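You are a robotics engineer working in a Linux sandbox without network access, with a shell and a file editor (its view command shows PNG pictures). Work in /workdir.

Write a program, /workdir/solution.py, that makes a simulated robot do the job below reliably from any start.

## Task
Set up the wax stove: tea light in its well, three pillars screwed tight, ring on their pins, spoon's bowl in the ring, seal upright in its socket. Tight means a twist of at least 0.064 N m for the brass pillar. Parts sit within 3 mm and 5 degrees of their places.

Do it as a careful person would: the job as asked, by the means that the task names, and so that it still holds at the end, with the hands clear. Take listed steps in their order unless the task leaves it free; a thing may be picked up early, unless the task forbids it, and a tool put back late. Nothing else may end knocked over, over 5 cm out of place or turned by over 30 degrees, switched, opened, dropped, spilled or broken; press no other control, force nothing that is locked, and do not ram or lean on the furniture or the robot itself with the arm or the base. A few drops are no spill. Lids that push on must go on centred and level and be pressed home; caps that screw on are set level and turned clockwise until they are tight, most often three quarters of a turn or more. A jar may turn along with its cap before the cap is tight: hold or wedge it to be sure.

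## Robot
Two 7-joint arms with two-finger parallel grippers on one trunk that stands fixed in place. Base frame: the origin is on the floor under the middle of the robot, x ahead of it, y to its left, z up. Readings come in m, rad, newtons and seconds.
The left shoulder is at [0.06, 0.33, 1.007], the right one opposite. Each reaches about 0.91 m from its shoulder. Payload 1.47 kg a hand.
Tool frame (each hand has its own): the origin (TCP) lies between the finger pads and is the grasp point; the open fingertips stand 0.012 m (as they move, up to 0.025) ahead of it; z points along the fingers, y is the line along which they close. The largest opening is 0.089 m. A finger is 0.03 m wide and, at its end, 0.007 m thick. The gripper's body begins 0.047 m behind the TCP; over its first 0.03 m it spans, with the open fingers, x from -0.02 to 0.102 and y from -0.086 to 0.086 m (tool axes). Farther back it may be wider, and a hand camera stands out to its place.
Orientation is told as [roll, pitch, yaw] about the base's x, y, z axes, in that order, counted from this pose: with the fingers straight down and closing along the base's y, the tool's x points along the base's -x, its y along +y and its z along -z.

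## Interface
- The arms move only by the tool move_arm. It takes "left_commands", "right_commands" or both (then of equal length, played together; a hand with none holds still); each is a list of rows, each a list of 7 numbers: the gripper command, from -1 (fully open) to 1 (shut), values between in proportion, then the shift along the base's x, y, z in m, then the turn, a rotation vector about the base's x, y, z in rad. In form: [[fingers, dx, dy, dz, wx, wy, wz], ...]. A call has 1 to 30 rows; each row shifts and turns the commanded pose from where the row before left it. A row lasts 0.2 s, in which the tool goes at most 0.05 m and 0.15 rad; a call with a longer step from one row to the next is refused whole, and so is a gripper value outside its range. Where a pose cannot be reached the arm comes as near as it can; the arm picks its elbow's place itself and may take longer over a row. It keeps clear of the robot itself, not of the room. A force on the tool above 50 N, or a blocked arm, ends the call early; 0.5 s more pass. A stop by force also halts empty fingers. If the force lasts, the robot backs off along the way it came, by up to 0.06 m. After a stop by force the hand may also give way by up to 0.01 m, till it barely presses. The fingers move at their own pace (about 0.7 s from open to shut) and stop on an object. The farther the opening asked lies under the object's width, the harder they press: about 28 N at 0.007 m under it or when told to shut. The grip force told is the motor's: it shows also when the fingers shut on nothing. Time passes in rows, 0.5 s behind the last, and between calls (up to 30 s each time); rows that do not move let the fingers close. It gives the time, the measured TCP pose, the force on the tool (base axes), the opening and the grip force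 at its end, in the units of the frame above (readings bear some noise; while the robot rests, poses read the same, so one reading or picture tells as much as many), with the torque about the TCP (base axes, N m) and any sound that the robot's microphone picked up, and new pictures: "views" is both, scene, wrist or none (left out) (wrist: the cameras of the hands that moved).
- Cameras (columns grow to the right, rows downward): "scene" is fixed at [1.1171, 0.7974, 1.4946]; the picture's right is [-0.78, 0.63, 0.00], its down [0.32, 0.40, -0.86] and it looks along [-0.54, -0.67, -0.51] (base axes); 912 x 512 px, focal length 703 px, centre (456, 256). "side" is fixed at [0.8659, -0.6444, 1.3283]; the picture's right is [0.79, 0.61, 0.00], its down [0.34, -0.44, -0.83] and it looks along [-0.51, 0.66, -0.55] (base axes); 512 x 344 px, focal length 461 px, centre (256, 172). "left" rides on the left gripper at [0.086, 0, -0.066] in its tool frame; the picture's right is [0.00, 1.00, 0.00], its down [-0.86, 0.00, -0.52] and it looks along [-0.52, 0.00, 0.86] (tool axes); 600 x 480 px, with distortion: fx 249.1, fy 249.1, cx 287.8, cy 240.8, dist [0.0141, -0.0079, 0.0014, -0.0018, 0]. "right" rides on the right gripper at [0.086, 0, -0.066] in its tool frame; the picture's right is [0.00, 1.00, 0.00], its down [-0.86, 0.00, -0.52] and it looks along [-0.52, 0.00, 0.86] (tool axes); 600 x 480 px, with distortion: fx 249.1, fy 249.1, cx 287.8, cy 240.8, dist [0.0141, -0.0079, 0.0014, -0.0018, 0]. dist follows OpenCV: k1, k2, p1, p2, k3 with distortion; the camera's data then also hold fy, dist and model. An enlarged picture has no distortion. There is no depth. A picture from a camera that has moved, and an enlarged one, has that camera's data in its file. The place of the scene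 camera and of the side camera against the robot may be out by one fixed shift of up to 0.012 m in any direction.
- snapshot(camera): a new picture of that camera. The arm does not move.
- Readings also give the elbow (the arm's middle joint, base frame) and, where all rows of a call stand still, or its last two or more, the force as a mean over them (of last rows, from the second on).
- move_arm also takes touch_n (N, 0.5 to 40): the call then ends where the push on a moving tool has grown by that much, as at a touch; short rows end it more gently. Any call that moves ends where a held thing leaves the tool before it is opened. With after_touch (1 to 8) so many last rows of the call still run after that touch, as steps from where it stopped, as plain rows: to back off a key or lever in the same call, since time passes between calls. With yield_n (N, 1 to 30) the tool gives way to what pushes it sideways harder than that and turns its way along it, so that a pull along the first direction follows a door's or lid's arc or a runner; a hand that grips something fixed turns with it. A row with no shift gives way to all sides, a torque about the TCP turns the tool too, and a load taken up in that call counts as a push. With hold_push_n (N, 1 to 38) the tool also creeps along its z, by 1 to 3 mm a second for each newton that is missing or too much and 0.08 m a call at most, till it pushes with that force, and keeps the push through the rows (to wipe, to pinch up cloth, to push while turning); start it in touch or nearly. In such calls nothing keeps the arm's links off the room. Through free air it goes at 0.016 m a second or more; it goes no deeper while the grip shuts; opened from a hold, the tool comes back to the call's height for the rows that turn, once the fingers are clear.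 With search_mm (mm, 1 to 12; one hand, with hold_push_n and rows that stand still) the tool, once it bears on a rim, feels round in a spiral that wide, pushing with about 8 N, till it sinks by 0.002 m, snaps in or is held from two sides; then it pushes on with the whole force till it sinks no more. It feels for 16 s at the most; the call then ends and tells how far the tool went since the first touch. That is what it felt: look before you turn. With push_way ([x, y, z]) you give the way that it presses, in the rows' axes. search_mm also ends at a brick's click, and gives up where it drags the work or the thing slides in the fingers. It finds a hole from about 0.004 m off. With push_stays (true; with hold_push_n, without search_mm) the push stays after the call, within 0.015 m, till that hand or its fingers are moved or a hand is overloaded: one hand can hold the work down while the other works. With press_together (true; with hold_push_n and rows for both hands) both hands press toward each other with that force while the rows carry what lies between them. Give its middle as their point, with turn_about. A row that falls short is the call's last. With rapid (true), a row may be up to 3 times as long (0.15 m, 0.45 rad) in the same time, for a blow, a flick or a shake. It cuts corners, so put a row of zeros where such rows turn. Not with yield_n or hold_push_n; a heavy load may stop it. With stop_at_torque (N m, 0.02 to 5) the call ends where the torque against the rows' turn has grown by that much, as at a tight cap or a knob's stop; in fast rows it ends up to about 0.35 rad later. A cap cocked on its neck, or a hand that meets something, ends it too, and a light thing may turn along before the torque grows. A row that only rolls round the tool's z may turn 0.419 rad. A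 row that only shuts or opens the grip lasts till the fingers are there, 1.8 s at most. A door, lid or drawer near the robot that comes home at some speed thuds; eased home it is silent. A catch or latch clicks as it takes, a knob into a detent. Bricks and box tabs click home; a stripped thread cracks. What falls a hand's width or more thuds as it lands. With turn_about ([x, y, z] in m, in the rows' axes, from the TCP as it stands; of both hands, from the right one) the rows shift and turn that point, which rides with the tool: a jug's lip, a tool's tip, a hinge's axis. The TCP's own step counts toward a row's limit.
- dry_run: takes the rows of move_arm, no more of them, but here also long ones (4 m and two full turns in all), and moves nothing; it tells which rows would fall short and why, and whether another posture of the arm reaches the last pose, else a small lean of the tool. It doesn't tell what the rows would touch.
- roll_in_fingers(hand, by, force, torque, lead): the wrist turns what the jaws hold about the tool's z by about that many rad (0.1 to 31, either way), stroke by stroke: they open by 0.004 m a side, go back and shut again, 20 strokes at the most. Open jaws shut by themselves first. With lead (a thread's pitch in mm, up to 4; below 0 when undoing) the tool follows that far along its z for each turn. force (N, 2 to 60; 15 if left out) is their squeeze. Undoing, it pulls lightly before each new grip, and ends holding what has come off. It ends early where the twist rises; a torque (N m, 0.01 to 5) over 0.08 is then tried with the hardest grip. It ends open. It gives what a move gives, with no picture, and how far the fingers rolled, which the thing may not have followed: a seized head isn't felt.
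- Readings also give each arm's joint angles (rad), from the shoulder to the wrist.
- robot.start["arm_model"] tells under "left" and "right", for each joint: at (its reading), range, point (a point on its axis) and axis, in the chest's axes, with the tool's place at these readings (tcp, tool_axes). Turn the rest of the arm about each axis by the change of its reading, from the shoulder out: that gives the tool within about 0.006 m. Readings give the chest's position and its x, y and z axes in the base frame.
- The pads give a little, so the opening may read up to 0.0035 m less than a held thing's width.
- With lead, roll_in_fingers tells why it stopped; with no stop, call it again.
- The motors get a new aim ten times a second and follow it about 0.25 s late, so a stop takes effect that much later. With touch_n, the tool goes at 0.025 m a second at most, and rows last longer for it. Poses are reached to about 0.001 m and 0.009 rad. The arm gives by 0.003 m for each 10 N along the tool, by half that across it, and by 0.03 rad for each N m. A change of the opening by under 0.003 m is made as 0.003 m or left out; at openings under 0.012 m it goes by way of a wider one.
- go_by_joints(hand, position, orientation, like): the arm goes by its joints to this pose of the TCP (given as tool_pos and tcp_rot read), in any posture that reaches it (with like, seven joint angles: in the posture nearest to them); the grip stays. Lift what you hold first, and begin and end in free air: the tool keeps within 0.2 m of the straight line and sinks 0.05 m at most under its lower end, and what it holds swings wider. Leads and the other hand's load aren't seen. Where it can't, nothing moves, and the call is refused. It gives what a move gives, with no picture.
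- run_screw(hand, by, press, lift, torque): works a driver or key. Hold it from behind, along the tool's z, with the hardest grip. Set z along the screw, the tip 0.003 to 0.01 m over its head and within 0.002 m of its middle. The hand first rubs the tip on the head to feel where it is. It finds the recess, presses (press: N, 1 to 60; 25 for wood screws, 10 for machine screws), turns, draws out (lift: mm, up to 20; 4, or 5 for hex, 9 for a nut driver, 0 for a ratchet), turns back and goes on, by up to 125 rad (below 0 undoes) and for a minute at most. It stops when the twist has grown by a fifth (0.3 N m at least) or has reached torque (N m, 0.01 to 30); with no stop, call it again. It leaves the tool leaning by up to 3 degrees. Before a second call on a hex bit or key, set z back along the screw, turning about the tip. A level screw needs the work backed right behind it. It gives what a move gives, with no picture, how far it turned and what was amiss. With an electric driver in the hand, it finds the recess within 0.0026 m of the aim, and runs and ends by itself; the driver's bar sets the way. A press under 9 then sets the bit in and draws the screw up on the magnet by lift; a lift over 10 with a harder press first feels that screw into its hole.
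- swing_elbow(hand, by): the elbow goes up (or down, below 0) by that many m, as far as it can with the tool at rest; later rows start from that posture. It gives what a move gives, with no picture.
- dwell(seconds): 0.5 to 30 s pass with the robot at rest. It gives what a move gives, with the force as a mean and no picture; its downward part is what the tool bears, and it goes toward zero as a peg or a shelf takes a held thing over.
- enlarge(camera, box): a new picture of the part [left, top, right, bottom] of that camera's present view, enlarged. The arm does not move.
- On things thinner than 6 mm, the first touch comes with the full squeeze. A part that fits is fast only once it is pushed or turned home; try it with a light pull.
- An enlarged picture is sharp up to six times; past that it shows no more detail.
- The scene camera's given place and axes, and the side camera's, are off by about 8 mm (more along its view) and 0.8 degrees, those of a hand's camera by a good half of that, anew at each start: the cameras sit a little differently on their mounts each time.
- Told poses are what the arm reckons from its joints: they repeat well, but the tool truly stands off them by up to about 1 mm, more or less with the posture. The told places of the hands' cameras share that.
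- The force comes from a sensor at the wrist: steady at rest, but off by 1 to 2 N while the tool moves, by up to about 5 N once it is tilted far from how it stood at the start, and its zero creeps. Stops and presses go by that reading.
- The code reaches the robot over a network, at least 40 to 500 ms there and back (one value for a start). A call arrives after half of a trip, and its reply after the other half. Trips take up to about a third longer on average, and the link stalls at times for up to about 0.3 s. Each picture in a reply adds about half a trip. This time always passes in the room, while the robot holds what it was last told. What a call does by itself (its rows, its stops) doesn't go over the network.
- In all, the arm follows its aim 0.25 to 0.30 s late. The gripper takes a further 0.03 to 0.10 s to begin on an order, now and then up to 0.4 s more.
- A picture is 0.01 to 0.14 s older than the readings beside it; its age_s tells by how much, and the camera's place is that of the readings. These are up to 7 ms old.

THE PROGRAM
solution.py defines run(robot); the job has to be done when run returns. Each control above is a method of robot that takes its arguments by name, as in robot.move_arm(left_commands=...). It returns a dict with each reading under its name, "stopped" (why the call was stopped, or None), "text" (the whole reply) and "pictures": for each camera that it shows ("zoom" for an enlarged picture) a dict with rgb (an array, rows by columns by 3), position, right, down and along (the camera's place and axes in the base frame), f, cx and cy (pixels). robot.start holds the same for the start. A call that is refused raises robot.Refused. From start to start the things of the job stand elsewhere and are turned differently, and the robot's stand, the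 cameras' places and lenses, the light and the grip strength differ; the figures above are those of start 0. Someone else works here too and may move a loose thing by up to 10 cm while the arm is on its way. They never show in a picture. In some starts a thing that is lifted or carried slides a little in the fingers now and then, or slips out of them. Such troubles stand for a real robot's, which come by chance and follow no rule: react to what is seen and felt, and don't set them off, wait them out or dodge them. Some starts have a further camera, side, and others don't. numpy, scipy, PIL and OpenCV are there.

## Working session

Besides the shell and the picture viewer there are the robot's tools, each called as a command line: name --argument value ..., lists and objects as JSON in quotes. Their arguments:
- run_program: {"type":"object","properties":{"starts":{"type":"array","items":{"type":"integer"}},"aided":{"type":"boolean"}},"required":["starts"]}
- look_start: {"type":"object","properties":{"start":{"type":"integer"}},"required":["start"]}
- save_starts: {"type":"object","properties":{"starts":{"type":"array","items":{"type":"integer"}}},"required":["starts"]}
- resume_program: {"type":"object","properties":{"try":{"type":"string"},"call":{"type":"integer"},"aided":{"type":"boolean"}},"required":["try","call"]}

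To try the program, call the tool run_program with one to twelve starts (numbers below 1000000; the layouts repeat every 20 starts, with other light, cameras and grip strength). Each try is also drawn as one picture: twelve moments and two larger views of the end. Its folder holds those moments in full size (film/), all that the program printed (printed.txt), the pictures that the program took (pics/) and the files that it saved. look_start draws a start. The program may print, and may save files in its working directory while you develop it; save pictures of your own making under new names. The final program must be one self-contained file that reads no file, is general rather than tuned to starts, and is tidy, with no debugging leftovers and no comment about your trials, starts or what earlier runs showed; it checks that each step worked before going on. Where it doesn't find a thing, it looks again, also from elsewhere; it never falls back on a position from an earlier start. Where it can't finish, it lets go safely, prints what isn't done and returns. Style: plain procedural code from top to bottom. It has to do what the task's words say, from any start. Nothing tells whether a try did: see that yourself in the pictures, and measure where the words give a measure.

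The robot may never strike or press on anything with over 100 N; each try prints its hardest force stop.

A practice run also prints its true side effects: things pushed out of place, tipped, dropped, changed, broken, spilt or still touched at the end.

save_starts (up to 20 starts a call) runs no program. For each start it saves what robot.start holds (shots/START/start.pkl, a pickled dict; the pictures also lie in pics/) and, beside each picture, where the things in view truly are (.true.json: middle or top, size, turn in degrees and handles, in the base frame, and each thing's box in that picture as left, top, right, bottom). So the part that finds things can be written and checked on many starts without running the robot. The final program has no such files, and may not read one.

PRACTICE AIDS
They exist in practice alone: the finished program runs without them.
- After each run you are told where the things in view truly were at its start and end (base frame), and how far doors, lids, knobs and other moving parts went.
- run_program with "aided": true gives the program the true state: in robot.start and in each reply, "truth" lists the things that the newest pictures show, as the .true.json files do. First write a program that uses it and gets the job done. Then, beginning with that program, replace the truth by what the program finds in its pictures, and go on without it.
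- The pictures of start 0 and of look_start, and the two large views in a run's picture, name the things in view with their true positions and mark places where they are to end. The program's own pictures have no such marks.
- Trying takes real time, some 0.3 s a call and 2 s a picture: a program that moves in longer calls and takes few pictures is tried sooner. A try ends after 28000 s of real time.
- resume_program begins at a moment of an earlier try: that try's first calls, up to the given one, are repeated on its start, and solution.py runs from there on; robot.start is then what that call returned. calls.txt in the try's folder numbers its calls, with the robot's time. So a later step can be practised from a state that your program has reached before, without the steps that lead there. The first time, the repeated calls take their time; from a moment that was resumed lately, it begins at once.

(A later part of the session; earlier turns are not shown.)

```bash
cd /workdir && wc -l src/*.py && cat dev/build.sh dev/lg.sh
```

```text
  101 src/a_head.py
  172 src/b_parts.py
  202 src/c_arm.py
  201 src/d_cam.py
  263 src/e_find.py
  157 src/f_plan.py
  359 src/g_steps.py
 1455 total
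#!/bin/bash
# build.sh [extra files]: dev build with hooks ; build.sh final : clean build
cd /workdir
if [ "$1" = final ]; then cat src/[a-y]_*.py > solution.py; else cat src/[a-y]_*.py dev/hook.py "$@" > solution.py; fi
python3 -m py_compile solution.py && wc -l solution.py; rm -rf __pycache__
#!/bin/bash
# lg.sh run from to : condensed log
awk -v a=${2:-0} -v b=${3:-99999} '$1>=a && $1<=b' runs/$1/dbg.txt | grep -v "detect .*s *$" | grep -v " mv[0-9]* [lr]  \[.*j7 [-0-9.,]* *$" | sed 's/  */ /g; s/\[ /[/g; s/the twist at the wrist rose to the torque asked for/TIGHT/; s/ax \[/[/; s/ (left hand)//; s/ (right hand)//; s/ j7 [-0-9.,]*//' | cut -c1-${4:-190}
```

```bash
cd /workdir && cat src/a_head.py src/b_parts.py src/c_arm.py
```

```text
"""Sets up the wax stove: tea light, three pillars, ring, spoon and seal.

Poses are 4 x 4 matrices in the robot's base frame. Lengths are in metres, except
where a table of a part's shape is marked as millimetres.
"""
from contextlib import suppress
from itertools import product
from types import SimpleNamespace

import cv2
import numpy as np
from scipy.optimize import least_squares
from scipy.spatial import KDTree
from scipy.spatial.transform import Rotation

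MM = 0.001
X, Y, Z = np.eye(3)
inv = np.linalg.inv
norm = np.linalg.norm


class Unfinished(Exception):
    """The job cannot go on; the text says why."""


class Setback(Exception):
    """A step did not work, and may be begun again; the text says what was seen or felt."""


# ---------------------------------------------------------------- geometry

def unit(v):
    return v / (norm(v, axis=-1, keepdims=True) + 1e-12)


def turn(v):
    return Rotation.from_rotvec(v).as_matrix()


def rotvec(R):
    return Rotation.from_matrix(R).as_rotvec()


def frame(place=(0, 0, 0), axes=np.eye(3)):
    T = np.eye(4)
    T[:3, :3], T[:3, 3] = axes, place
    return T


def spin(angle):
    return frame(axes=turn(angle * Z))


def nudge(x):
    return frame(x[:3], turn(x[3:]))


def apply(T, points):
    return np.asarray(points) @ T[:3, :3].T + T[:3, 3]


def raised(T, by):
    return frame(by * Z) @ T


def heading(v):
    return np.arctan2(v[1], v[0])


def angle_between(a, b):
    return np.arctan2(norm(np.cross(a, b)), a @ b)


def swing(a, b):
    """The shortest rotation vector that takes direction a to direction b."""
    return unit(np.cross(a, b)) * angle_between(a, b)


def circle(count, span=2 * np.pi):
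    return np.arange(count) * span / count


def polar(radius, angle, height=0.0):
    return np.array([radius * np.cos(angle), radius * np.sin(angle), height])


def lathe(profile, at=(0, 0, 0), count=48):
    """Points of a turned shape about z, from (radius, height) pairs in millimetres."""
    return np.array([polar(r, a, h) for r, h in profile for a in circle(count)]) * MM + at


def rod(profile, height, count=24):
    """Points of a turned shape about a line along x, from (radius, x) pairs in millimetres."""
    return lathe(profile, count=count)[:, [2, 0, 1]] + height * MM * Z


def block(xs, ys, zs):
    """Points of a box, from coordinates in millimetres."""
    return np.array([[x, y, z] for x in xs for y in ys for z in zs]) * MM


# ---------------------------------------------------------------- the parts

THIRDS = np.radians([90, 210, 330])
WELL = np.array([-42 * MM, 0, 0])
SOCKET = np.array([58 * MM, 0, 0])
STUDS = [WELL + polar(29 * MM, a) for a in THIRDS]
CUP = np.array([-56, -49, 0]) * MM
HOOP = np.array([53, 33, 0]) * MM
SLAB_HEIGHT = 22 * MM
WELL_DEPTH = 5 * MM
SOCKET_DEPTH = 10 * MM
STUD_HEIGHT = 8 * MM
PILLAR_HEIGHT = 50.5 * MM
RING_HEIGHT = 7 * MM


def piece(points, channel=None, sign=0, kind="solid", lip=0):
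    """A convex piece of a part, inside which sign * channel is higher than around it.

    Solid pieces together make the part's silhouette. A "face" is a flat mark on the
    part's top, a "bore" a hole of which the near edge shows, and a "top" a flat top
    of which the far edges show. A lip, so many millimetres wide, shows a second edge.
    """
    return SimpleNamespace(points=points, channel=channel, sign=sign, kind=kind, lip=lip * MM)


SHAPES = {
    "base": [piece(lathe([(21.24, 0)], WELL), "yellow", 1, "face"),
             piece(lathe([(14.63, 0)], SOCKET), "yellow", 1, "face"),
             piece(block((-100.1, 100.1), (-50.1, 50.1), (0,)), "marble", 1, "top")]
    + [piece(lathe([(2.45, 0), (2.45, 6.76), (1.44, 8)], at, 24), "yellow", 1) for at in STUDS],
    "tea light": [piece(lathe([(19.1, 0), (19.1, 16)]), lip=1.2), piece(lathe([(19.1, 16)]), kind="face", lip=1.2)],
    "pillar": [piece(lathe([(5.9, 0), (5.9, 50.5)]), "yellow", 1),
               piece(lathe([(2.55, 50.5), (2.55, 54), (1.4, 56.6)], count=24), "yellow", 1)],
    "ring": [piece(lathe([(38.9, 0), (38.9, 7)], count=96), "yellow", 1),
             piece(lathe([(16.65, 7)]), "yellow", -1, "bore")]
    + [piece(lathe([(2.96, 7)], polar(29 * MM, a), 24), "light", -1, "face") for a in THIRDS],
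    "spoon": [piece(lathe([(20.93, 0), (20.93, 1.7)]), "red", 1),
              piece(lathe([(14.97, 1.7)]), "red", 1, "face"),
              piece(block((19, 48), (-3.57, 3.57), (0.4, 1.6)), "red", 1),
              piece(rod([(4.44, 46.3), (5.85, 51.1), (6.24, 101.1), (2.86, 106)], 3.1), "brown", 1),
              piece(lathe([(15.8 * np.cos(a), 1.7 - 14.8 * np.sin(a))
                           for a in np.linspace(0.1, 1.5, 7)], count=24), "red", 1)],
    "seal": [piece(lathe([(12.3, 0), (12.3, 11.2), (7, 14)]), "yellow", 1),
             piece(lathe([(6.6, 14), (6.6, 21)], count=24), "yellow", 1),
             piece(lathe([(7.1, 21), (7.7, 26), (7.7, 28), (6.05, 33)], count=24), "brown", 1),
             piece(lathe([(6.05, 33), (6.5, 40), (7.9, 48)], count=24), "brown", 1),
             piece(lathe([(7.9, 48), (10.3, 56), (11.85, 62), (11.85, 68), (11.7, 74),
                          (8.7, 79), (4, 83.6)], count=32), "brown", 1)],
    "tray": [piece(block((-90, 90), (-80, 80), [16]), kind="face"),
             piece(block((-86, 86), (-76, 76), [16]), kind="face")],
}


def mark(channel, contrast, inside, outside, flanks=False):
    """Pairs of points on and beside a part, between which a channel differs by about so much."""
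    return SimpleNamespace(channel=channel, contrast=contrast, inside=inside, outside=outside, flanks=flanks)


def flank_mark(channel, contrast, inside, outside, heights):
    """A mark on a turned part, which lies on its two flanks from wherever it is seen."""
    return mark(channel, contrast, *(block((-r, r), [0], heights) for r in (inside, outside)), flanks=True)


def round_mark(channel, contrast, inside, outside, heights, at=(0, 0, 0), count=8):
    return mark(channel, contrast, *(lathe([(r, h) for h in heights], at, count)
                                     for r in (inside, outside)))


def border(x, y, z):
    """Points along the four sides of a level rectangle, from its half sizes in millimetres."""
    return np.vstack([block((-x, x), (-30, 0, 30), (z,)), block((-70, -25, 25, 70), (-y, y), (z,))])


# The first mark of each part is a round one; the search begins with that alone.
MARKS = {
    "base": [round_mark("marble", -0.3, 7, 23, [0], SOCKET),
             mark("marble", 0.25, border(92, 42, 0), border(112, 62, -10)),
             round_mark("marble", -0.3, 18, 30, [0], WELL)],
    "tea light": [round_mark("marble", 0.3, 14, 26, [16]),
                  round_mark("marble", 0.3, 6, 23, [16], count=12)],
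    "pillar": [round_mark("yellow", 0.35, 0, 11, [25]),
               flank_mark("yellow", 0.35, 2, 10, range(3, 50, 9)),
               mark("yellow", 0.35, block([0], [0], (1, 51)), block([0], [0], (-15, 67)))],
    "ring": [round_mark("yellow", 0.35, 34, 46, [7]),
             round_mark("yellow", 0.35, 22, 11, [7]),
             mark("light", -0.4, *(np.array([polar(r, a, 7) for a in THIRDS]) * MM for r in (29, 22)))],
    "spoon": [round_mark("red", 0.25, 15, 27, [1]),
              mark("brown", 0.25, block((56, 70, 84, 98), (0, 0), (3,)),
                   block((56, 70, 84, 98), (-12, 12), (3,))),
              mark("red", 0.25, block((28, 40), (0, 0), (1,)), block((28, 40), (-10, 10), (1,)))],
    "seal": [round_mark("yellow", 0.35, 8, 19, [8]),
             flank_mark("brown", 0.25, 2, 13, (26, 33, 40, 47)),
             flank_mark("brown", 0.25, 6, 17, (56, 63, 70, 77))],
    "tray": [round_mark("red", 0.1, 0, 12, [16], (-88 * MM, -78 * MM, 0)),
             mark("red", 0.1, border(88, 78, 16), border(100, 90, 10)),
             mark("red", 0.1, border(88, 78, 16), border(74, 64, 10))],
    "fittings": [round_mark("red", 0.1, 19.5, 32, [26], CUP),
                 round_mark("red", 0.1, 15.5, 0, [14], HOOP)],
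}


def tipped(angles, count):
    return [turn(a * Z) @ turn(b * Y) for a in circle(count) for b in angles]


STANDING = [np.eye(3)]
LYING = tipped(np.radians([60, 75, 90, 105]), 48)
ATTITUDES = {
    "base": [turn(a * Z) for a in circle(120)],
    "tea light": STANDING,
    "pillar": STANDING + LYING,
    "ring": [R @ turn(a * Z) for R in STANDING + tipped([0.4], 8) for a in circle(24, 2 * np.pi / 3)],
    "spoon": tipped((-0.3, -0.1, 0.1, 0.3), 72),
    "seal": STANDING + LYING,
    "tray": [turn(a * Z) for a in circle(180)],
}


def disc(radius, height):
    return lathe([(r, height) for r in np.linspace(0, radius, 5)], count=32)


def upstand(radius, heights, at=(0, 0, 0), count=12):
    return lathe([(radius, h) for h in heights], at, count)


# Points all over each thing, for keeping the hand clear of it.
BODIES = {
    "slab": block(np.arange(-100, 101, 2.5), np.arange(-50, 51, 2.5), [0]),
    "studs": np.vstack([upstand(2.5, (4, 8), at) for at in STUDS]),
    "tea light": np.vstack([disc(19.1, 16), upstand(19.1, (0, 8), count=32)]),
    "pillar": np.vstack([upstand(6, np.arange(0, 51, 5)), upstand(2, [56.6])]),
    "ring": lathe(product((17, 24, 31, 39), (0, 7))),
    "spoon": np.vstack([disc(21, 1.7), disc(8, -13), block(range(21, 47, 4), (-3.6, 3.6), [1.6]),
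                        rod([(6, x) for x in range(46, 107, 4)], 3.1, 8)]),
    "seal": upstand(12.3, range(0, 85, 4), count=16),
    "tray floor": block(np.arange(-85, 86, 2.5), np.arange(-75, 76, 2.5), [8]),
    "tray": np.vstack([block((-90, -86, 86, 90), range(-80, 81, 4), (10, 16)),
                       block(range(-90, 91, 4), (-80, -76, 76, 80), (10, 16))]),
    "fittings": np.vstack([lathe(product((17, 22), (14, 20, 26)), CUP, 32),
                           lathe(product((13, 17.5), [15]), HOOP, 32),
                           block((-21, -16), range(-59, -38, 4), (14, 20, 26)),
                           block((-65, -59, -21, -15), range(-10, 67, 4), (14, 20))]),
}


def hold(point, width, leans, beyonds, along=None, aside=0, cost=0):
    """A way to take a part, in millimetres: the fingers close on a point with their tips beyond it.

    They close from any side, or across the axis `along`. The tool leans about the line
    along which they close, and has the point by `aside` toward the lower edge of its fingers.
    """
    return SimpleNamespace(point=np.array(point) * MM, width=width * MM, along=along, cost=cost,
                           leans=sorted({s * a for a in leans for s in (-1, 1)}),
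                           beyonds=np.array(beyonds) * MM, aside=aside * MM)


SCREW_HOLD = 45 * MM
HOLDS = {
    "tea light": [hold(12 * Z, 38, (0, 0.25), (5, 2), aside=7)],
    "pillar": [hold(45 * Z, 11.8, [0], [24.9]), hold(45 * Z, 11.8, [0], [24.9], aside=10, cost=4),
               hold(40 * Z, 11.8, (0.3, 0.6), [12], cost=3)],
    "ring": [hold(3.5 * Z, 77.6, [0], [6]), hold(3.5 * Z, 77.6, (0, 0.2), [2.5], cost=6)],
    "spoon": [hold((x, 0, 3.1), 12, (0, 0.25, 0.5), (7, 4, 2.5), X, cost=(x - 64) / 25)
              for x in (64, 78, 92, 104)],
    "seal": [hold(67 * Z, 23.7, (0, 0.3, 0.6), [14])],
}
HOLDS_LYING = {
    "pillar": [hold(h * Z, 11.8, (0.45, 0.6, 0.8, 1.0), (3, 1.5), Z, 11, (40 - h) / 10) for h in (40, 28, 16)],
    "seal": [hold(66 * Z, 23.7, (0.45, 0.6, 0.8, 1.0), (7, 4), Z, 8)],
}
# ---------------------------------------------------------------- the arms

SIDE = {"left": 1, "right": -1}
OTHER = {"left": "right", "right": "left"}
DOWN = np.diag([-1.0, 1.0, -1.0])
OPEN = 0.089
WRIST_BACK, WRIST_ASIDE = 0.247, 0.076
FULL_STRETCH = 0.645
CRUISE = 0.115
EASY_POSTURE = [0.3, -0.7, -0.3, 2.3, -0.2, 1.5, -1.4]


def call(job, control, **arguments):
    reply = getattr(job.robot, control)(**arguments)
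    if "left_tool_pos" in reply:
        job.now, job.settled = reply, control == "dwell"
    return reply


def settle(job):
    if not job.settled:
        call(job, "dwell", seconds=0.5)


def tool(job, hand):
    axes = Rotation.from_euler("xyz", job.now[hand + "_tcp_rot"]).as_matrix() @ DOWN
    return frame(job.now[hand + "_tool_pos"], axes)


def gap(job, hand):
    return job.now[hand + "_finger_gap"]


def fingertip(opening):
    """How far the fingertips stand ahead of the TCP; the fingers swing on a linkage."""
    return np.sqrt(0.055 ** 2 - (opening / 2 - 0.009) ** 2) - 0.030


def hand_boxes(opening):
    """The low and high corners of boxes round the half of the hand at y > 0, in the tool frame."""
    half, tip = opening / 2 / MM, fingertip(opening) / MM
    return np.array([[(-15, half, tip - 15), (15, half + 8, tip)],
                     [(-15, half, tip - 38), (15, half + 13, tip - 15)],
                     [(-20, half, -47), (20, half + 26, tip - 36)],
                     [(-20, 0, -77), (102, 86, -47)],
                     [(-55, 0, -260), (110, 86, -77)]]) * MM


def hand_corners(opening):
    corners = np.array([c for box in hand_boxes(opening) for c in product(*box.T)])
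    return np.vstack([corners, corners * [1, -1, 1]])


def bearing(job, hand, place):
    return heading(place - job.shoulder[hand])


def stretch(job, hand, T):
    """The distance from shoulder to wrist that a tool pose needs."""
    way = T[:3, 3] - WRIST_BACK * T[:3, 2] - job.shoulder[hand]
    along = way @ T[:3, 2]
    return np.hypot(norm(way - along * T[:3, 2]) - WRIST_ASIDE, along)


def lean_and_twist(job, hand, T, near=np.pi):
    """A tool pose's lean from the plumb line, and its twist.

    The twist is the tool's yaw counted from the bearing of the shoulder, in the way
    that the last joint turns; that joint's stops lie near 0 and 2 pi.
    """
    lean = swing(-Z, T[:3, 2])
    upright = turn(-lean) @ T[:3, :3] @ DOWN
    twist = SIDE[hand] * (heading(upright[:, 0]) - bearing(job, hand, T[:3, 3]))
    return lean, (twist - near + np.pi) % (2 * np.pi) + near - np.pi


def posed(job, hand, place, twist, lean=(0, 0, 0)):
    yaw = bearing(job, hand, place) + SIDE[hand] * twist
    return frame(place, turn(lean) @ turn(yaw * Z) @ DOWN)


def eased(job, hand, T, pivot):
    """The pose, leaned outward about the pivot as far as it takes to bring it within reach."""
    axis = unit(np.cross(T[:3, 3] - job.shoulder[hand], Z))
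    for angle in np.arange(0, 0.9, 0.03):
        leaned = frame(pivot, turn(angle * axis)) @ frame(-pivot) @ T
        if stretch(job, hand, leaned) < FULL_STRETCH - 4 * MM:
            break
    return leaned


def overhead(job, hand, T, points):
    """The pose above T at which the tool's points are higher than all things on the table."""
    above = raised(T, max(0, job.table + CRUISE - apply(T, points)[:, 2].min()))
    return eased(job, hand, above, above[:3, 3])


def path(job, hand, start, goal, twists, step=0.045, angle=0.14):
    """Poses along a straight line. The twists at its ends are taken nearest to the given ones."""
    lean0, twist0 = lean_and_twist(job, hand, start, twists[0])
    lean1, twist1 = lean_and_twist(job, hand, goal, twists[1])
    yaw0 = bearing(job, hand, start[:3, 3]) + SIDE[hand] * twist0
    yaw1 = bearing(job, hand, goal[:3, 3]) + SIDE[hand] * twist1
    way = goal[:3, 3] - start[:3, 3]
    count = int(max(norm(way) / step, (abs(yaw1 - yaw0) + norm(lean1 - lean0)) / angle)) + 1
    return [frame(start[:3, 3] + s * way,
                  turn(lean0 + s * (lean1 - lean0)) @ turn((yaw0 + s * (yaw1 - yaw0)) * Z) @ DOWN)
            for s in np.linspace(0, 1, count + 1)]


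def rows_along(job, hand, poses):
    return [[job.grip[hand], *map(float, np.r_[b[:3, 3] - a[:3, 3], rotvec(b[:3, :3] @ a[:3, :3].T)])]
            for a, b in zip(poses, poses[1:])]


def twist_now(job, hand):
    return lean_and_twist(job, hand, tool(job, hand), job.now[hand + "_joint angles"][6] + np.pi)[1]


def play(job, hand, rows, **options):
    """Plays the rows, and tells why they were stopped. A part that is lost on the way is a setback."""
    for first in range(0, len(rows), 30):
        reply = call(job, "move_arm", **{hand + "_commands": rows[first:first + 30]}, **options)
        if job.load[hand] and gap(job, hand) < job.load[hand].width - 5 * MM:
            name, job.load[hand] = job.load[hand].name, None
            job.loose[name].insert(0, frame(np.r_[tool(job, hand)[:2, 3], job.table]))
            raise Setback(f"the {name} left the fingers")
        if reply["stopped"]:
            return reply["stopped"]
    return None


def move(job, hand, goal, step=0.045, unwind=False, **options):
    """Goes straight to the goal; with unwind, the long way round if the last joint needs that."""
    twist = twist_now(job, hand)
    poses = path(job, hand, tool(job, hand), goal, (twist, np.pi if unwind else twist), step)
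    return play(job, hand, rows_along(job, hand, poses), **options)


def carried_points(job, hand):
    load = job.load[hand]
    corners = hand_corners(gap(job, hand))
    return np.vstack([corners, apply(load.held, BODIES[load.name])]) if load else corners


def rise(job, hand):
    start = tool(job, hand)
    above = overhead(job, hand, start, carried_points(job, hand))
    if above[2, 3] > start[2, 3] + 3 * MM:
        move(job, hand, above, 0.03)


def travel(job, hand, goal):
    """Takes the tool to the pose above the goal, over all things on the table."""
    rise(job, hand)
    points = carried_points(job, hand)
    start, end = tool(job, hand), overhead(job, hand, goal, points)
    way = path(job, hand, start, end, (twist_now(job, hand), np.pi))
    dip = job.table + CRUISE - min(apply(T, points)[:, 2].min() for T in way)
    if dip > 8 * MM:
        move(job, hand, raised(start, dip))
        end = raised(end, dip)
    stopped = move(job, hand, end, 0.035 if job.load[hand] else 0.048, unwind=True)
    if stopped:
        raise Setback(f"the {hand} arm was stopped on its way: {stopped}")


def park(job, hand):
    if hand not in job.parked:
        travel(job, hand, posed(job, hand, np.array([0.33, 0.42 * SIDE[hand], job.table + 0.32]), 1.5))
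        job.parked.add(hand)


def take_turn(job, hand):
    """Clears the other arm out of the way, and unwinds this one if its upper joints near their stops."""
    park(job, OTHER[hand])
    joints = job.now[hand + "_joint angles"]
    if not job.load[hand] and max(abs(joints[0]), abs(joints[2])) > 2.1:
        park(job, hand)
        with suppress(job.robot.Refused):
            call(job, "go_by_joints", hand=hand, position=list(job.now[hand + "_tool_pos"]),
                 orientation=list(job.now[hand + "_tcp_rot"]), like=EASY_POSTURE)
    job.parked.discard(hand)


def set_fingers(job, hand, opening):
    job.grip[hand] = float(np.clip(1 - 2 * opening / OPEN, -1, 1))
    play(job, hand, [[job.grip[hand], 0, 0, 0, 0, 0, 0]])


def trim(job, hand, goal, point, within):
    """Takes out the arm's own sticking, till a point on the tool is at its goal."""
    for tries in range(4):
        settle(job)
        miss = apply(goal, point) - apply(tool(job, hand), point)
        if norm(miss) > 5 * MM:
            raise Setback(f"the {hand} arm did not get where it should")
        if tries == 3 or norm(miss[:2]) < within and abs(miss[2]) < 2 * within:
            return
        play(job, hand, [[job.grip[hand], *(0.6 * miss).tolist(), 0, 0, 0]])
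```

```bash
cd /workdir && cat src/d_cam.py src/e_find.py
```

```text
# ---------------------------------------------------------------- pictures

LENS = frame([0.086, 0, -0.066], turn(-0.5436 * Y) @ turn(np.pi / 2 * Z))
LEAST_FALL = {"marble": 0.08, "yellow": 0.08, "red": 0.03, "light": 0.06, "brown": 0.04}
LEAST_CHANGE = 0.035


def channels(rgb):
    """Maps in which the materials stand out, whatever the brightness."""
    smooth = cv2.GaussianBlur(rgb.astype(np.float32), (0, 0), 0.9)
    red, green, blue = np.moveaxis(smooth, 2, 0)
    r, g, b = np.log(red + 8), np.log(green + 8), np.log(blue + 8)
    light = (r + g + b) / 3
    return {"colour": smooth, "yellow": g - b, "red": r - g, "light": light, "brown": r - g - 0.3 * light,
            "marble": (1.5 * blue - 0.5 * red) / (np.percentile(green, 90) + 1)}


def look(job, hand, point, radius):
    """An enlarged picture of a ball round the point, from where the hand is."""
    settle(job)
    lens = job.lens[hand]
    height, width = lens["rgb"].shape[:2]
    x, y, z = apply(inv(tool(job, hand) @ LENS @ job.mount[hand]), point)
    z = max(z, 0.03)
    half = np.array([width, height]) * np.clip(lens["f"] * radius / z / height, 1 / 12, 0.5)
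    middle = np.clip(np.array([x, y]) / z * lens["f"] + [lens["cx"], lens["cy"]],
                     half, [width, height] - half)
    box = [int(round(v)) for v in (*(middle - half), *(middle + half))]
    picture = call(job, "enlarge", camera=hand, box=box)["pictures"]["zoom"]
    axes = np.array([picture["right"], picture["down"], picture["along"]]).T
    wrist = frame(job.now[hand + "_tool_pos"], turn(rotvec(axes)) @ LENS[:3, :3].T)
    view = SimpleNamespace(wrist=wrist, pose=wrist @ LENS @ job.mount[hand], f=picture["f"],
                           centre=np.array([picture["cx"], picture["cy"]]) - 0.5,
                           maps=channels(picture["rgb"]))
    blank_fingers(view, gap(job, hand))
    return view


def blank_fingers(view, opening):
    for points in finger_shapes(opening):
        corners = hull(view, apply(view.wrist, points))[1].round().astype(np.int32)
        for image in view.maps.values():
            cv2.fillConvexPoly(image, corners, [np.nan] * 3)


def finger_shapes(opening):
    """Convex outlines of the fingers, their links and the gripper's body, in the tool frame."""
    half, tip = opening / 2 / MM, fingertip(opening) / MM
    shapes = [block((-30, 30), (-60, 60), (-47, -80))]
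    for side in (-1, 1):
        shapes.append(np.vstack([
            block((-15, 15), (side * half, side * (half + 7)), (tip,)),
            block((-15, 15), (side * half, side * (half + 12)), (tip - 38,))]))
        shapes.append(np.vstack([
            block((-19, 19), (side * (half + 3), side * (half + 24)), (tip - 36, tip - 60)),
            block((-19, 19), (side * 10, side * 48), (-60,))]))
    return shapes


def project(view, points):
    seen = (points - view.pose[:3, 3]) @ view.pose[:3, :3]
    return seen[..., :2] / np.maximum(seen[..., 2:], MM) * view.f + view.centre


def sample(image, pixels):
    """The image's values at rows of pixels; not a number where it shows nothing."""
    pixels = np.clip(pixels, -9, 9999).astype(np.float32)
    return np.vstack([cv2.remap(image, pixels[first:first + 30000], None, cv2.INTER_LINEAR,
                                borderValue=[np.nan] * 3) for first in range(0, len(pixels), 30000)])


def hull(view, points):
    """The corners of a convex shape's outline: their indices, and their pixels."""
    pixels = project(view, points)
    corners = cv2.convexHull(pixels.astype(np.float32), returnPoints=False)[:, 0]
    return corners, pixels[corners]


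def covered(view, points, pixels, margin):
    corners = hull(view, points)[1]
    outward = unit((np.roll(corners, -1, 0) - corners)[:, ::-1] * [1, -1])
    return (pixels @ outward.T - (corners * outward).sum(1) < margin).all(1)


def outline(view, points):
    """Evenly spread points on a convex shape's outline, and its outward normals in the picture."""
    corners, pixels = hull(view, points)
    sides = np.roll(pixels, -1, 0) - pixels
    ends = np.r_[0, np.cumsum(norm(sides, axis=1) + 1e-6)]
    count = int(np.clip(ends[-1] / 5, 12, 100))
    marks = (np.arange(count) + 0.5) * ends[-1] / count
    side = np.searchsorted(ends, marks) - 1
    share = ((marks - ends[side]) / np.diff(ends)[side])[:, None]
    spots = points[corners[side]] * (1 - share) + points[np.roll(corners, -1)[side]] * share
    return spots, unit(sides[side][:, ::-1] * [1, -1])


def visible_outlines(view, shape, T, hidden):
    """For each piece of a shape at pose T, the points of its outline that the view can show."""
    eye = view.pose[:3, 3]
    placed = [apply(T, part.points) for part in shape]
    for part, points in zip(shape, placed):
        spots, normals = outline(view, points)
        pixels = project(view, spots)
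        keep = np.ones(len(spots), bool)
        if part.kind == "solid":
            for other, other_points in zip(shape, placed):
                if other is not part and other.kind == "solid":
                    keep &= ~covered(view, other_points, pixels + normals, 0.5)
        else:
            keep &= (eye - spots) @ T[:3, 2] > 0.15 * norm(eye - spots, axis=1)
        if part.kind == "bore":
            keep &= ((spots - points.mean(0)) * (eye - spots)).sum(1) > 0
        if part.kind == "top":
            share = apply(inv(T), spots)[:, :2] / part.points.max(0)[:2]
            beyond = share * apply(inv(T), eye)[:2] / part.points.max(0)[:2]
            keep &= ((abs(share) > 0.999) & (beyond < 1)).any(1) & (abs(share).min(1) < 0.8)
        for other_points in hidden:
            keep &= ~covered(view, other_points, pixels, 2.0) | (spots[:, 2] > other_points[:, 2].max() - 2 * MM)
        if keep.any():
            yield part, spots[keep], normals[keep]


def pixel_size(view, spots):
    return max(np.median(apply(inv(view.pose), spots)[:, 2]), 0.03) / view.f


def edge_profiles(view, part, spots, normals, steps):
    """Across an outline: how fast the colour changes, and how much that is like the piece's edge."""
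    across = project(view, spots)[:, None] + normals[:, None] * steps[:, None]
    along = (normals[:, ::-1] * [1, -1])[:, None]
    colour = np.mean([sample(view.maps["colour"], across + s * along) for s in (-2, 0, 2)], 0)
    change = norm(colour[:, 3:-1] - colour[:, 1:-3], axis=2)
    strength = change / (norm(colour[:, 2:-2], axis=2) + 40) / LEAST_CHANGE
    if part.channel:
        values = part.sign * sample(view.maps[part.channel], across)
        strength = np.minimum(strength, (values[:, :-4] - values[:, 4:]) / LEAST_FALL[part.channel])
    return change, strength


def find_edges(view, part, spots, normals, reach):
    """Searches across an outline for the piece's edge: its offsets, where found, where in view."""
    size = pixel_size(view, spots)
    half = int((reach + part.lip) / size) + 2
    steps = np.arange(-half - 3, half + 4.0)
    change, strength = edge_profiles(view, part, spots, normals, steps)
    shown = np.isfinite(strength[:, half - 1:half + 4]).all(1)
    before, at, after = change[:, :-2], change[:, 1:-1], change[:, 2:]
    peaks = (at >= before) & (at > after) & (strength[:, 1:-1] > 1)
    strength = np.where(peaks, strength[:, 1:-1], 0)
    for step in range(2, int(part.lip / size) + 1):
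        strength[:, :-step] *= ~peaks[:, step:]
    merit = strength / (strength + 1.5) * (1 - 0.6 * (steps[3:-3] / half) ** 2)
    best = np.arange(len(spots)), merit.argmax(1)
    bend = np.minimum(before[best] - 2 * at[best] + after[best], -1e-9)
    offset = steps[3:-3][best[1]] + 0.5 * (before[best] - after[best]) / bend
    return offset * size, shown & (merit[best] > 0), shown


def fit(views, shape, T, spread, reaches, basis=None, hidden=(), least=12):
    """Moves a shape from pose T till its outlines lie on the edges in the views.

    spread is how far it may plausibly shift and turn along the axes of basis (its own
    frame if none is given); each outline may also seem a little too wide or too narrow.
    Gives the pose and the share of the outlines that is matched. That share is not a
    number, and so neither high nor low, where less than least points of them are in view.
    """
    basis = T if basis is None else basis
    local, x, matched = inv(basis) @ T, np.zeros(6), 0.0
    for reach in np.array(reaches) * MM:
        slopes, offsets, blurs, total = [], [], [], 0
        for view in views:
            for part, spots, normals in visible_outlines(view, shape, T, list(hidden)):
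                offset, found, shown = find_edges(view, part, spots, normals, reach)
                seen = apply(inv(view.pose), spots)
                push = np.c_[normals, -(normals * seen[:, :2] / seen[:, 2:]).sum(1)]
                push = push @ view.pose[:3, :3].T @ basis[:3, :3]
                arm = apply(inv(basis), spots) - x[:3]
                slopes.append(np.c_[push, np.cross(arm, push)][found])
                offsets.append(offset[found])
                blurs.append(np.hypot(0.35 * MM, pixel_size(view, spots)))
                total += shown.sum()
        counts = list(map(len, offsets))
        if total < least:
            return basis @ local, np.nan
        if sum(counts) < 8:
            return T, 0.0
        J = np.c_[np.vstack(slopes), np.repeat(np.eye(len(counts)), counts, 0)]
        r, blur, step = np.concatenate(offsets), np.repeat(blurs, counts), np.zeros(J.shape[1])
        prior = np.r_[spread, 0.6 * np.array(blurs)] ** -2.0
        pull = prior * np.r_[x, np.zeros(len(counts))]
        for share in (1, 0.5, 0.3, 0.2, 0.2):
            softness = np.maximum(share * reach, 0.4 * blur)
            weight = 0.3 / (1 + ((r - J @ step) / softness) ** 2) / np.maximum(blur, 0.5 * reach) ** 2
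            step = np.linalg.solve((J.T * weight) @ J + np.diag(prior), (J.T * weight) @ r - pull)
        x = np.r_[x[:3] + step[:3], rotvec(turn(step[3:6]) @ turn(x[3:]))]
        T = basis @ nudge(x) @ local
        matched = (abs(r - J[:, :6] @ step[:6]) < np.maximum(blur, 0.4 * reach)).sum() / total
    return T, matched


# ---------------------------------------------------------------- finding things

COUNT = {"base": 1, "tray": 2, "tea light": 1, "pillar": 3, "ring": 1, "spoon": 1, "seal": 1}
ZONES = np.array([(0.55, 0.0), (0.55, 0.25), (0.53, -0.24), (0.5, 0.48), (0.5, -0.48),
                  (0.72, 0.16), (0.72, -0.16)])
SIGHT = {"tea light": 0.035, "pillar": 0.04, "ring": 0.055, "spoon": 0.08, "seal": 0.055}
HINTED, SEEN, SURE = 0.2, 0.42, 0.75
JOLTS = [s * v for v in np.diag([0.004] * 3 + [0.14] * 2 + [0.07])[::-1] for s in (1, -1)]
END_FOR_END = frame(PILLAR_HEIGHT * Z, turn(np.pi * X))
MATCHED = 0.5


def likeness(views, m, places, axes):
    """How well the views show a mark of a part at each of the places and axes; 1 is best."""
    pairs = []
    for view in views:
        into_view = view.pose[:3, :3].T
        origins = ((places - view.pose[:3, 3]) @ into_view.T).astype(np.float32)
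        turned = (into_view @ axes).astype(np.float32)
        if m.flanks:
            turned[..., 0] = unit(np.cross(origins, turned[..., 2]))
        values = []
        for points in (m.inside, m.outside):
            seen = origins[:, None] + (turned @ points.T.astype(np.float32)).swapaxes(-1, -2)
            pixels = seen[..., :2] / np.maximum(seen[..., 2:], MM) * view.f + view.centre
            values.append(sample(view.maps[m.channel], pixels))
        pairs.append(np.clip((values[0] - values[1]) / m.contrast, -1, 1))
    pairs = np.hstack(pairs)
    return np.nansum(pairs, 1) / np.maximum(np.isfinite(pairs).sum(1), 0.7 * pairs.shape[1])


def candidates(views, name, spot, radius, heights):
    """Rough poses of a part whose first mark lies near the spot at one of the heights, best first."""
    first, *others = MARKS[name]
    middle = first.inside.mean(0)
    steps = np.arange(-radius, radius, 3 * MM)
    places = np.stack(np.meshgrid(spot[0] + steps, spot[1] + steps, heights), -1).reshape(-1, 3)
    scores = likeness(views, first, places - middle, np.eye(3))
    best = np.argsort(-scores)[:1000]
    axes = np.tile(ATTITUDES[name], (len(best), 1, 1))
    places, scores = (np.repeat(a[best], len(ATTITUDES[name]), 0) for a in (places, scores))
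    for m in others:
        scores = scores + likeness(views, m, places - axes @ middle, axes)
        best = np.argsort(-scores)[:20000]
        places, axes, scores = places[best], axes[best], scores[best]
    found = []
    while len(found) < 3 + 2 * COUNT[name] and len(scores) and scores[0] > 0.35 * len(MARKS[name]):
        found.append(frame(places[0] - axes[0] @ middle, axes[0]))
        rest = norm(places - places[0], axis=1) > 12 * MM
        places, axes, scores = places[rest], axes[rest], scores[rest]
    return found


def lying(T):
    return T[2, 2] < 0.7


def standing(name, T):
    return name in ("tea light", "pillar", "seal") and angle_between(T[:3, 2], Z) < 0.13


def middle_of(name, T):
    return apply(T, SHAPES[name][0].points.mean(0))


def centre_of(name, T):
    return apply(T, (BODIES[name].min(0) + BODIES[name].max(0)) / 2)


def solids(name, T):
    return [apply(T, part.points) for part in SHAPES[name] if part.kind == "solid"]


def on_the_stove(job, but=None):
    return [points for name, T in job.done if T is not but for points in solids(name, job.base @ T)]


def still_loose(job, name):
    return COUNT[name] - sum(other == name for other, _ in job.done)


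def fit_loose(job, views, name, T, reaches=(6, 4, 3, 2, 1.5, 1.2)):
    """Fits a part that rests by itself; a turned part that is nearly upright stands plumb."""
    plumb, pivot = standing(name, T), frame(middle_of(name, T))
    if plumb:
        T = pivot @ frame(axes=turn(swing(T[:3, 2], Z))) @ inv(pivot) @ T
    tilt = 0.004 if plumb else 0.02 if name in ("base", "tray") else 0.15
    spread = [0.01, 0.01, 0.001 if name == "tray" else 0.01, tilt, tilt, 0.15]
    return fit(views, SHAPES[name], T, spread, reaches, pivot, [] if name == "base" else on_the_stove(job))


def rated_fit(job, views, name, T):
    """How much the views show a loose part near pose T, and its fitted pose."""
    T, matched = fit_loose(job, views, name, T)
    sunk = min(apply(T, part.points)[:, 2].min() for part in SHAPES[name]) < job.table - 5 * MM
    if sunk or any(norm(middle_of(name, T - job.base @ P)) < 8 * MM for other, P in job.done if other == name):
        return 0, T
    alike = np.mean([likeness(views, m, T[None, :3, 3], T[None, :3, :3]) for m in MARKS[name]])
    return np.nan_to_num(matched) * alike, T


def best_fit(job, views, name, rating, T):
    """Fits a part again from poses round a doubtful one, since a fit may catch on a wrong edge."""
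    for jolt in JOLTS:
        if rating < SURE:
            pivot = frame(middle_of(name, T))
            new_rating, U = rated_fit(job, views, name, pivot @ nudge(jolt) @ inv(pivot) @ T)
            if new_rating > rating + 0.03:
                rating, T = new_rating, U
    return rating, T


def distinct(name, rated, count):
    """The best of the rated poses that lie apart from each other, best first."""
    kept = []
    for rating, T in sorted(rated, key=lambda r: -r[0]):
        apart = min([norm(middle_of(name, T - U)) for _, U in kept], default=1)
        if rating > HINTED and apart > {"tray": 0.15, "pillar": 0.011}.get(name, 0.022):
            kept.append((rating, T))
    return kept[:count]


def detect(job, views, name, spot, radius):
    """Ratings and poses of what looks like a part near the spot that is not yet in its place."""
    highest = 95 if name in ("ring", "spoon") and job.done else 52
    rests = {"tray": [16], "base": range(4, 46, 6)}.get(name, range(5, highest, 6))
    count = still_loose(job, name)
    rated = [rated_fit(job, views, name, T)
             for T in candidates(views, name, spot, radius, job.table + np.array(rests) * MM)]
    if name in job.loose:
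        rated = [best_fit(job, views, name, *r) for r in distinct(name, rated, count + 1)]
    if name == "pillar":
        rated += [rated_fit(job, views, name, T @ END_FOR_END) for _, T in rated if lying(T)]
    return distinct(name, rated, count)


def view_from(job, hand, point, radius, twist, distance, pitch=0.0):
    """Brings the hand's camera to bear on a point, and takes a picture."""
    axes = posed(job, hand, point, twist)[:3, :3] @ turn(pitch * Y)
    for away in distance + np.arange(0, 0.2, 0.02):
        T = eased(job, hand, frame(point - axes @ apply(LENS, away * Z), axes), point)
        if apply(T, carried_points(job, hand))[:, 2].min() > job.table + CRUISE:
            break
    travel(job, hand, T)
    return look(job, hand, point, radius)


def two_views(job, hand, point, radius, twists):
    take_turn(job, hand)
    if gap(job, hand) < 0.08:
        rise(job, hand)
        set_fingers(job, hand, OPEN)
    order = sorted(twists, key=lambda t: abs(t - twist_now(job, hand)))
    return [view_from(job, hand, point, radius, t, 0.14 + radius) for t in order]


def nearer_hand(spot):
    return "left" if spot[1] > 0 else "right"


def take_note(job, name, rated):
    """Notes where parts of a kind were seen anew, keeps the places of the others, and gives the new ones."""
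    fresh = [T for rating, T in rated if rating > SEEN]
    unseen = [T for T in job.loose[name] if all(norm(centre_of(name, T - U)) > 0.012 for U in fresh)]
    job.loose[name] = (fresh + unseen)[:still_loose(job, name)]
    return fresh


def survey(job, hand, spot, radius, twists):
    """Looks at a part of the table from two sides, and notes anew what lies there."""
    views = two_views(job, hand, np.r_[spot[:2], job.table + 0.02], radius, twists)
    rated = {name: detect(job, views, name, spot, radius) for name in job.loose if still_loose(job, name)}
    for name in rated:
        take_note(job, name, rated[name])
    return views, rated


def note_trays(job, views, spot, radius):
    for T in [T for rating, T in detect(job, views, "tray", spot, radius) if rating > 0.3]:
        job.fixed += [("tray", T), ("tray floor", T)]
        for U in (T, T @ spin(np.pi)):
            if np.mean([likeness(views, m, U[None, :3, 3], U[:3, :3]) for m in MARKS["fittings"]]) > 0.3:
                job.fixed.append(("fittings", U))


def search_plan(job, last_seen):
    """Where to look, how wide and from which sides: at the last places first, then all over."""
    aside = 0.9 * (job.setbacks % 3)
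    for spot in last_seen:
        yield spot, 0.16, (1.0 + aside, 2.7 + aside)
    for twists in ((0.6, 2.4), (3.6, 5.4)):
        for spot in sorted(ZONES, key=lambda z: norm(z - last_seen[0][:2]) if last_seen else 0):
            yield spot, 0.22, twists


def find(job, name):
    """Gives views that show loose parts of a kind, and their poses; what does not stand gets a close look."""
    for spot, radius, twists in search_plan(job, [centre_of(name, T) for T in job.loose[name]]):
        hand = nearer_hand(spot)
        views, rated = survey(job, hand, spot, radius, twists)
        plain = [T for rating, T in rated[name] if rating > SEEN and standing(name, T)]
        if plain:
            return views, plain
        for _, T in rated[name]:
            spot, radius = centre_of(name, T), SIGHT[name] + 0.02
            views = two_views(job, hand, spot, radius, twists)
            fresh = take_note(job, name, detect(job, views, name, spot, radius))
            if fresh:
                return views, fresh
    raise Unfinished(f"the {name} is nowhere to be seen")


def find_base(job, hand):
    last_seen = [] if job.base is None else [job.base[:3, 3]]
    for spot, radius, twists in search_plan(job, last_seen):
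        views = two_views(job, hand, np.r_[spot[:2], job.table + 0.02], radius, twists)
        found = detect(job, views, "base", spot, radius + 0.06)
        if found:
            job.base = found[0][1]
            return
    raise Unfinished("the stove's base is nowhere to be seen")


def calibrate(job, hand):
    """Finds how the camera sits on its mount, from views of the base; tells whether that worked."""
    take_turn(job, hand)
    sights, spread = [], [0.02] * 3 + [0.03] * 3
    for twist, pitch, distance in ((0.6, -0.35, 0.22), (0.6, 0.15, 0.22), (1.7, 0, 0.2),
                                   (2.9, 0.35, 0.22), (2.9, -0.2, 0.22)):
        view = view_from(job, hand, job.base[:3, 3], 0.115, twist, distance, pitch)
        T, _ = fit([view], SHAPES["base"][:3], job.base, spread, (14, 10, 7, 5, 3, 2))
        T, matched = fit([view], SHAPES["base"], T, spread, (2, 1, 0.6, 0.5))
        if matched > MATCHED:
            sights.append((view.wrist @ LENS, inv(view.pose) @ T))

    def misses(x):
        errors = [inv(job.base @ nudge(x[6:])) @ camera @ nudge(x[:6]) @ seen for camera, seen in sights]
        return np.concatenate([np.r_[e[:3, 3], 0.2 * rotvec(e[:3, :3])] for e in errors]) / MM

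    if len(sights) < 4:
        return False
    solution = least_squares(misses, np.zeros(12), x_scale=MM, loss="cauchy", f_scale=0.3)
    if solution.fun.std() > 0.6:
        return False
    job.mount[hand], job.base = nudge(solution.x[:6]), job.base @ nudge(solution.x[6:])
    job.table = apply(job.base, block((-90, 90), (-40, 40), [0]))[:, 2].min() - SLAB_HEIGHT
    return True


def get_bearings(job):
    """Finds the base, calibrates both hand cameras on it, and takes stock of the table."""
    for hand, zone in (("right", ZONES[2]), ("left", ZONES[1])):
        for attempt in range(4):
            if attempt or job.base is None:
                find_base(job, hand)
            if calibrate(job, hand):
                break
        else:
            raise Unfinished(f"the {hand} camera's views of the base do not agree")
        spot = zone + [0, job.base[1, 3]]
        note_trays(job, survey(job, hand, spot, 0.22, (0.6, 2.4))[0], spot, 0.22)
```

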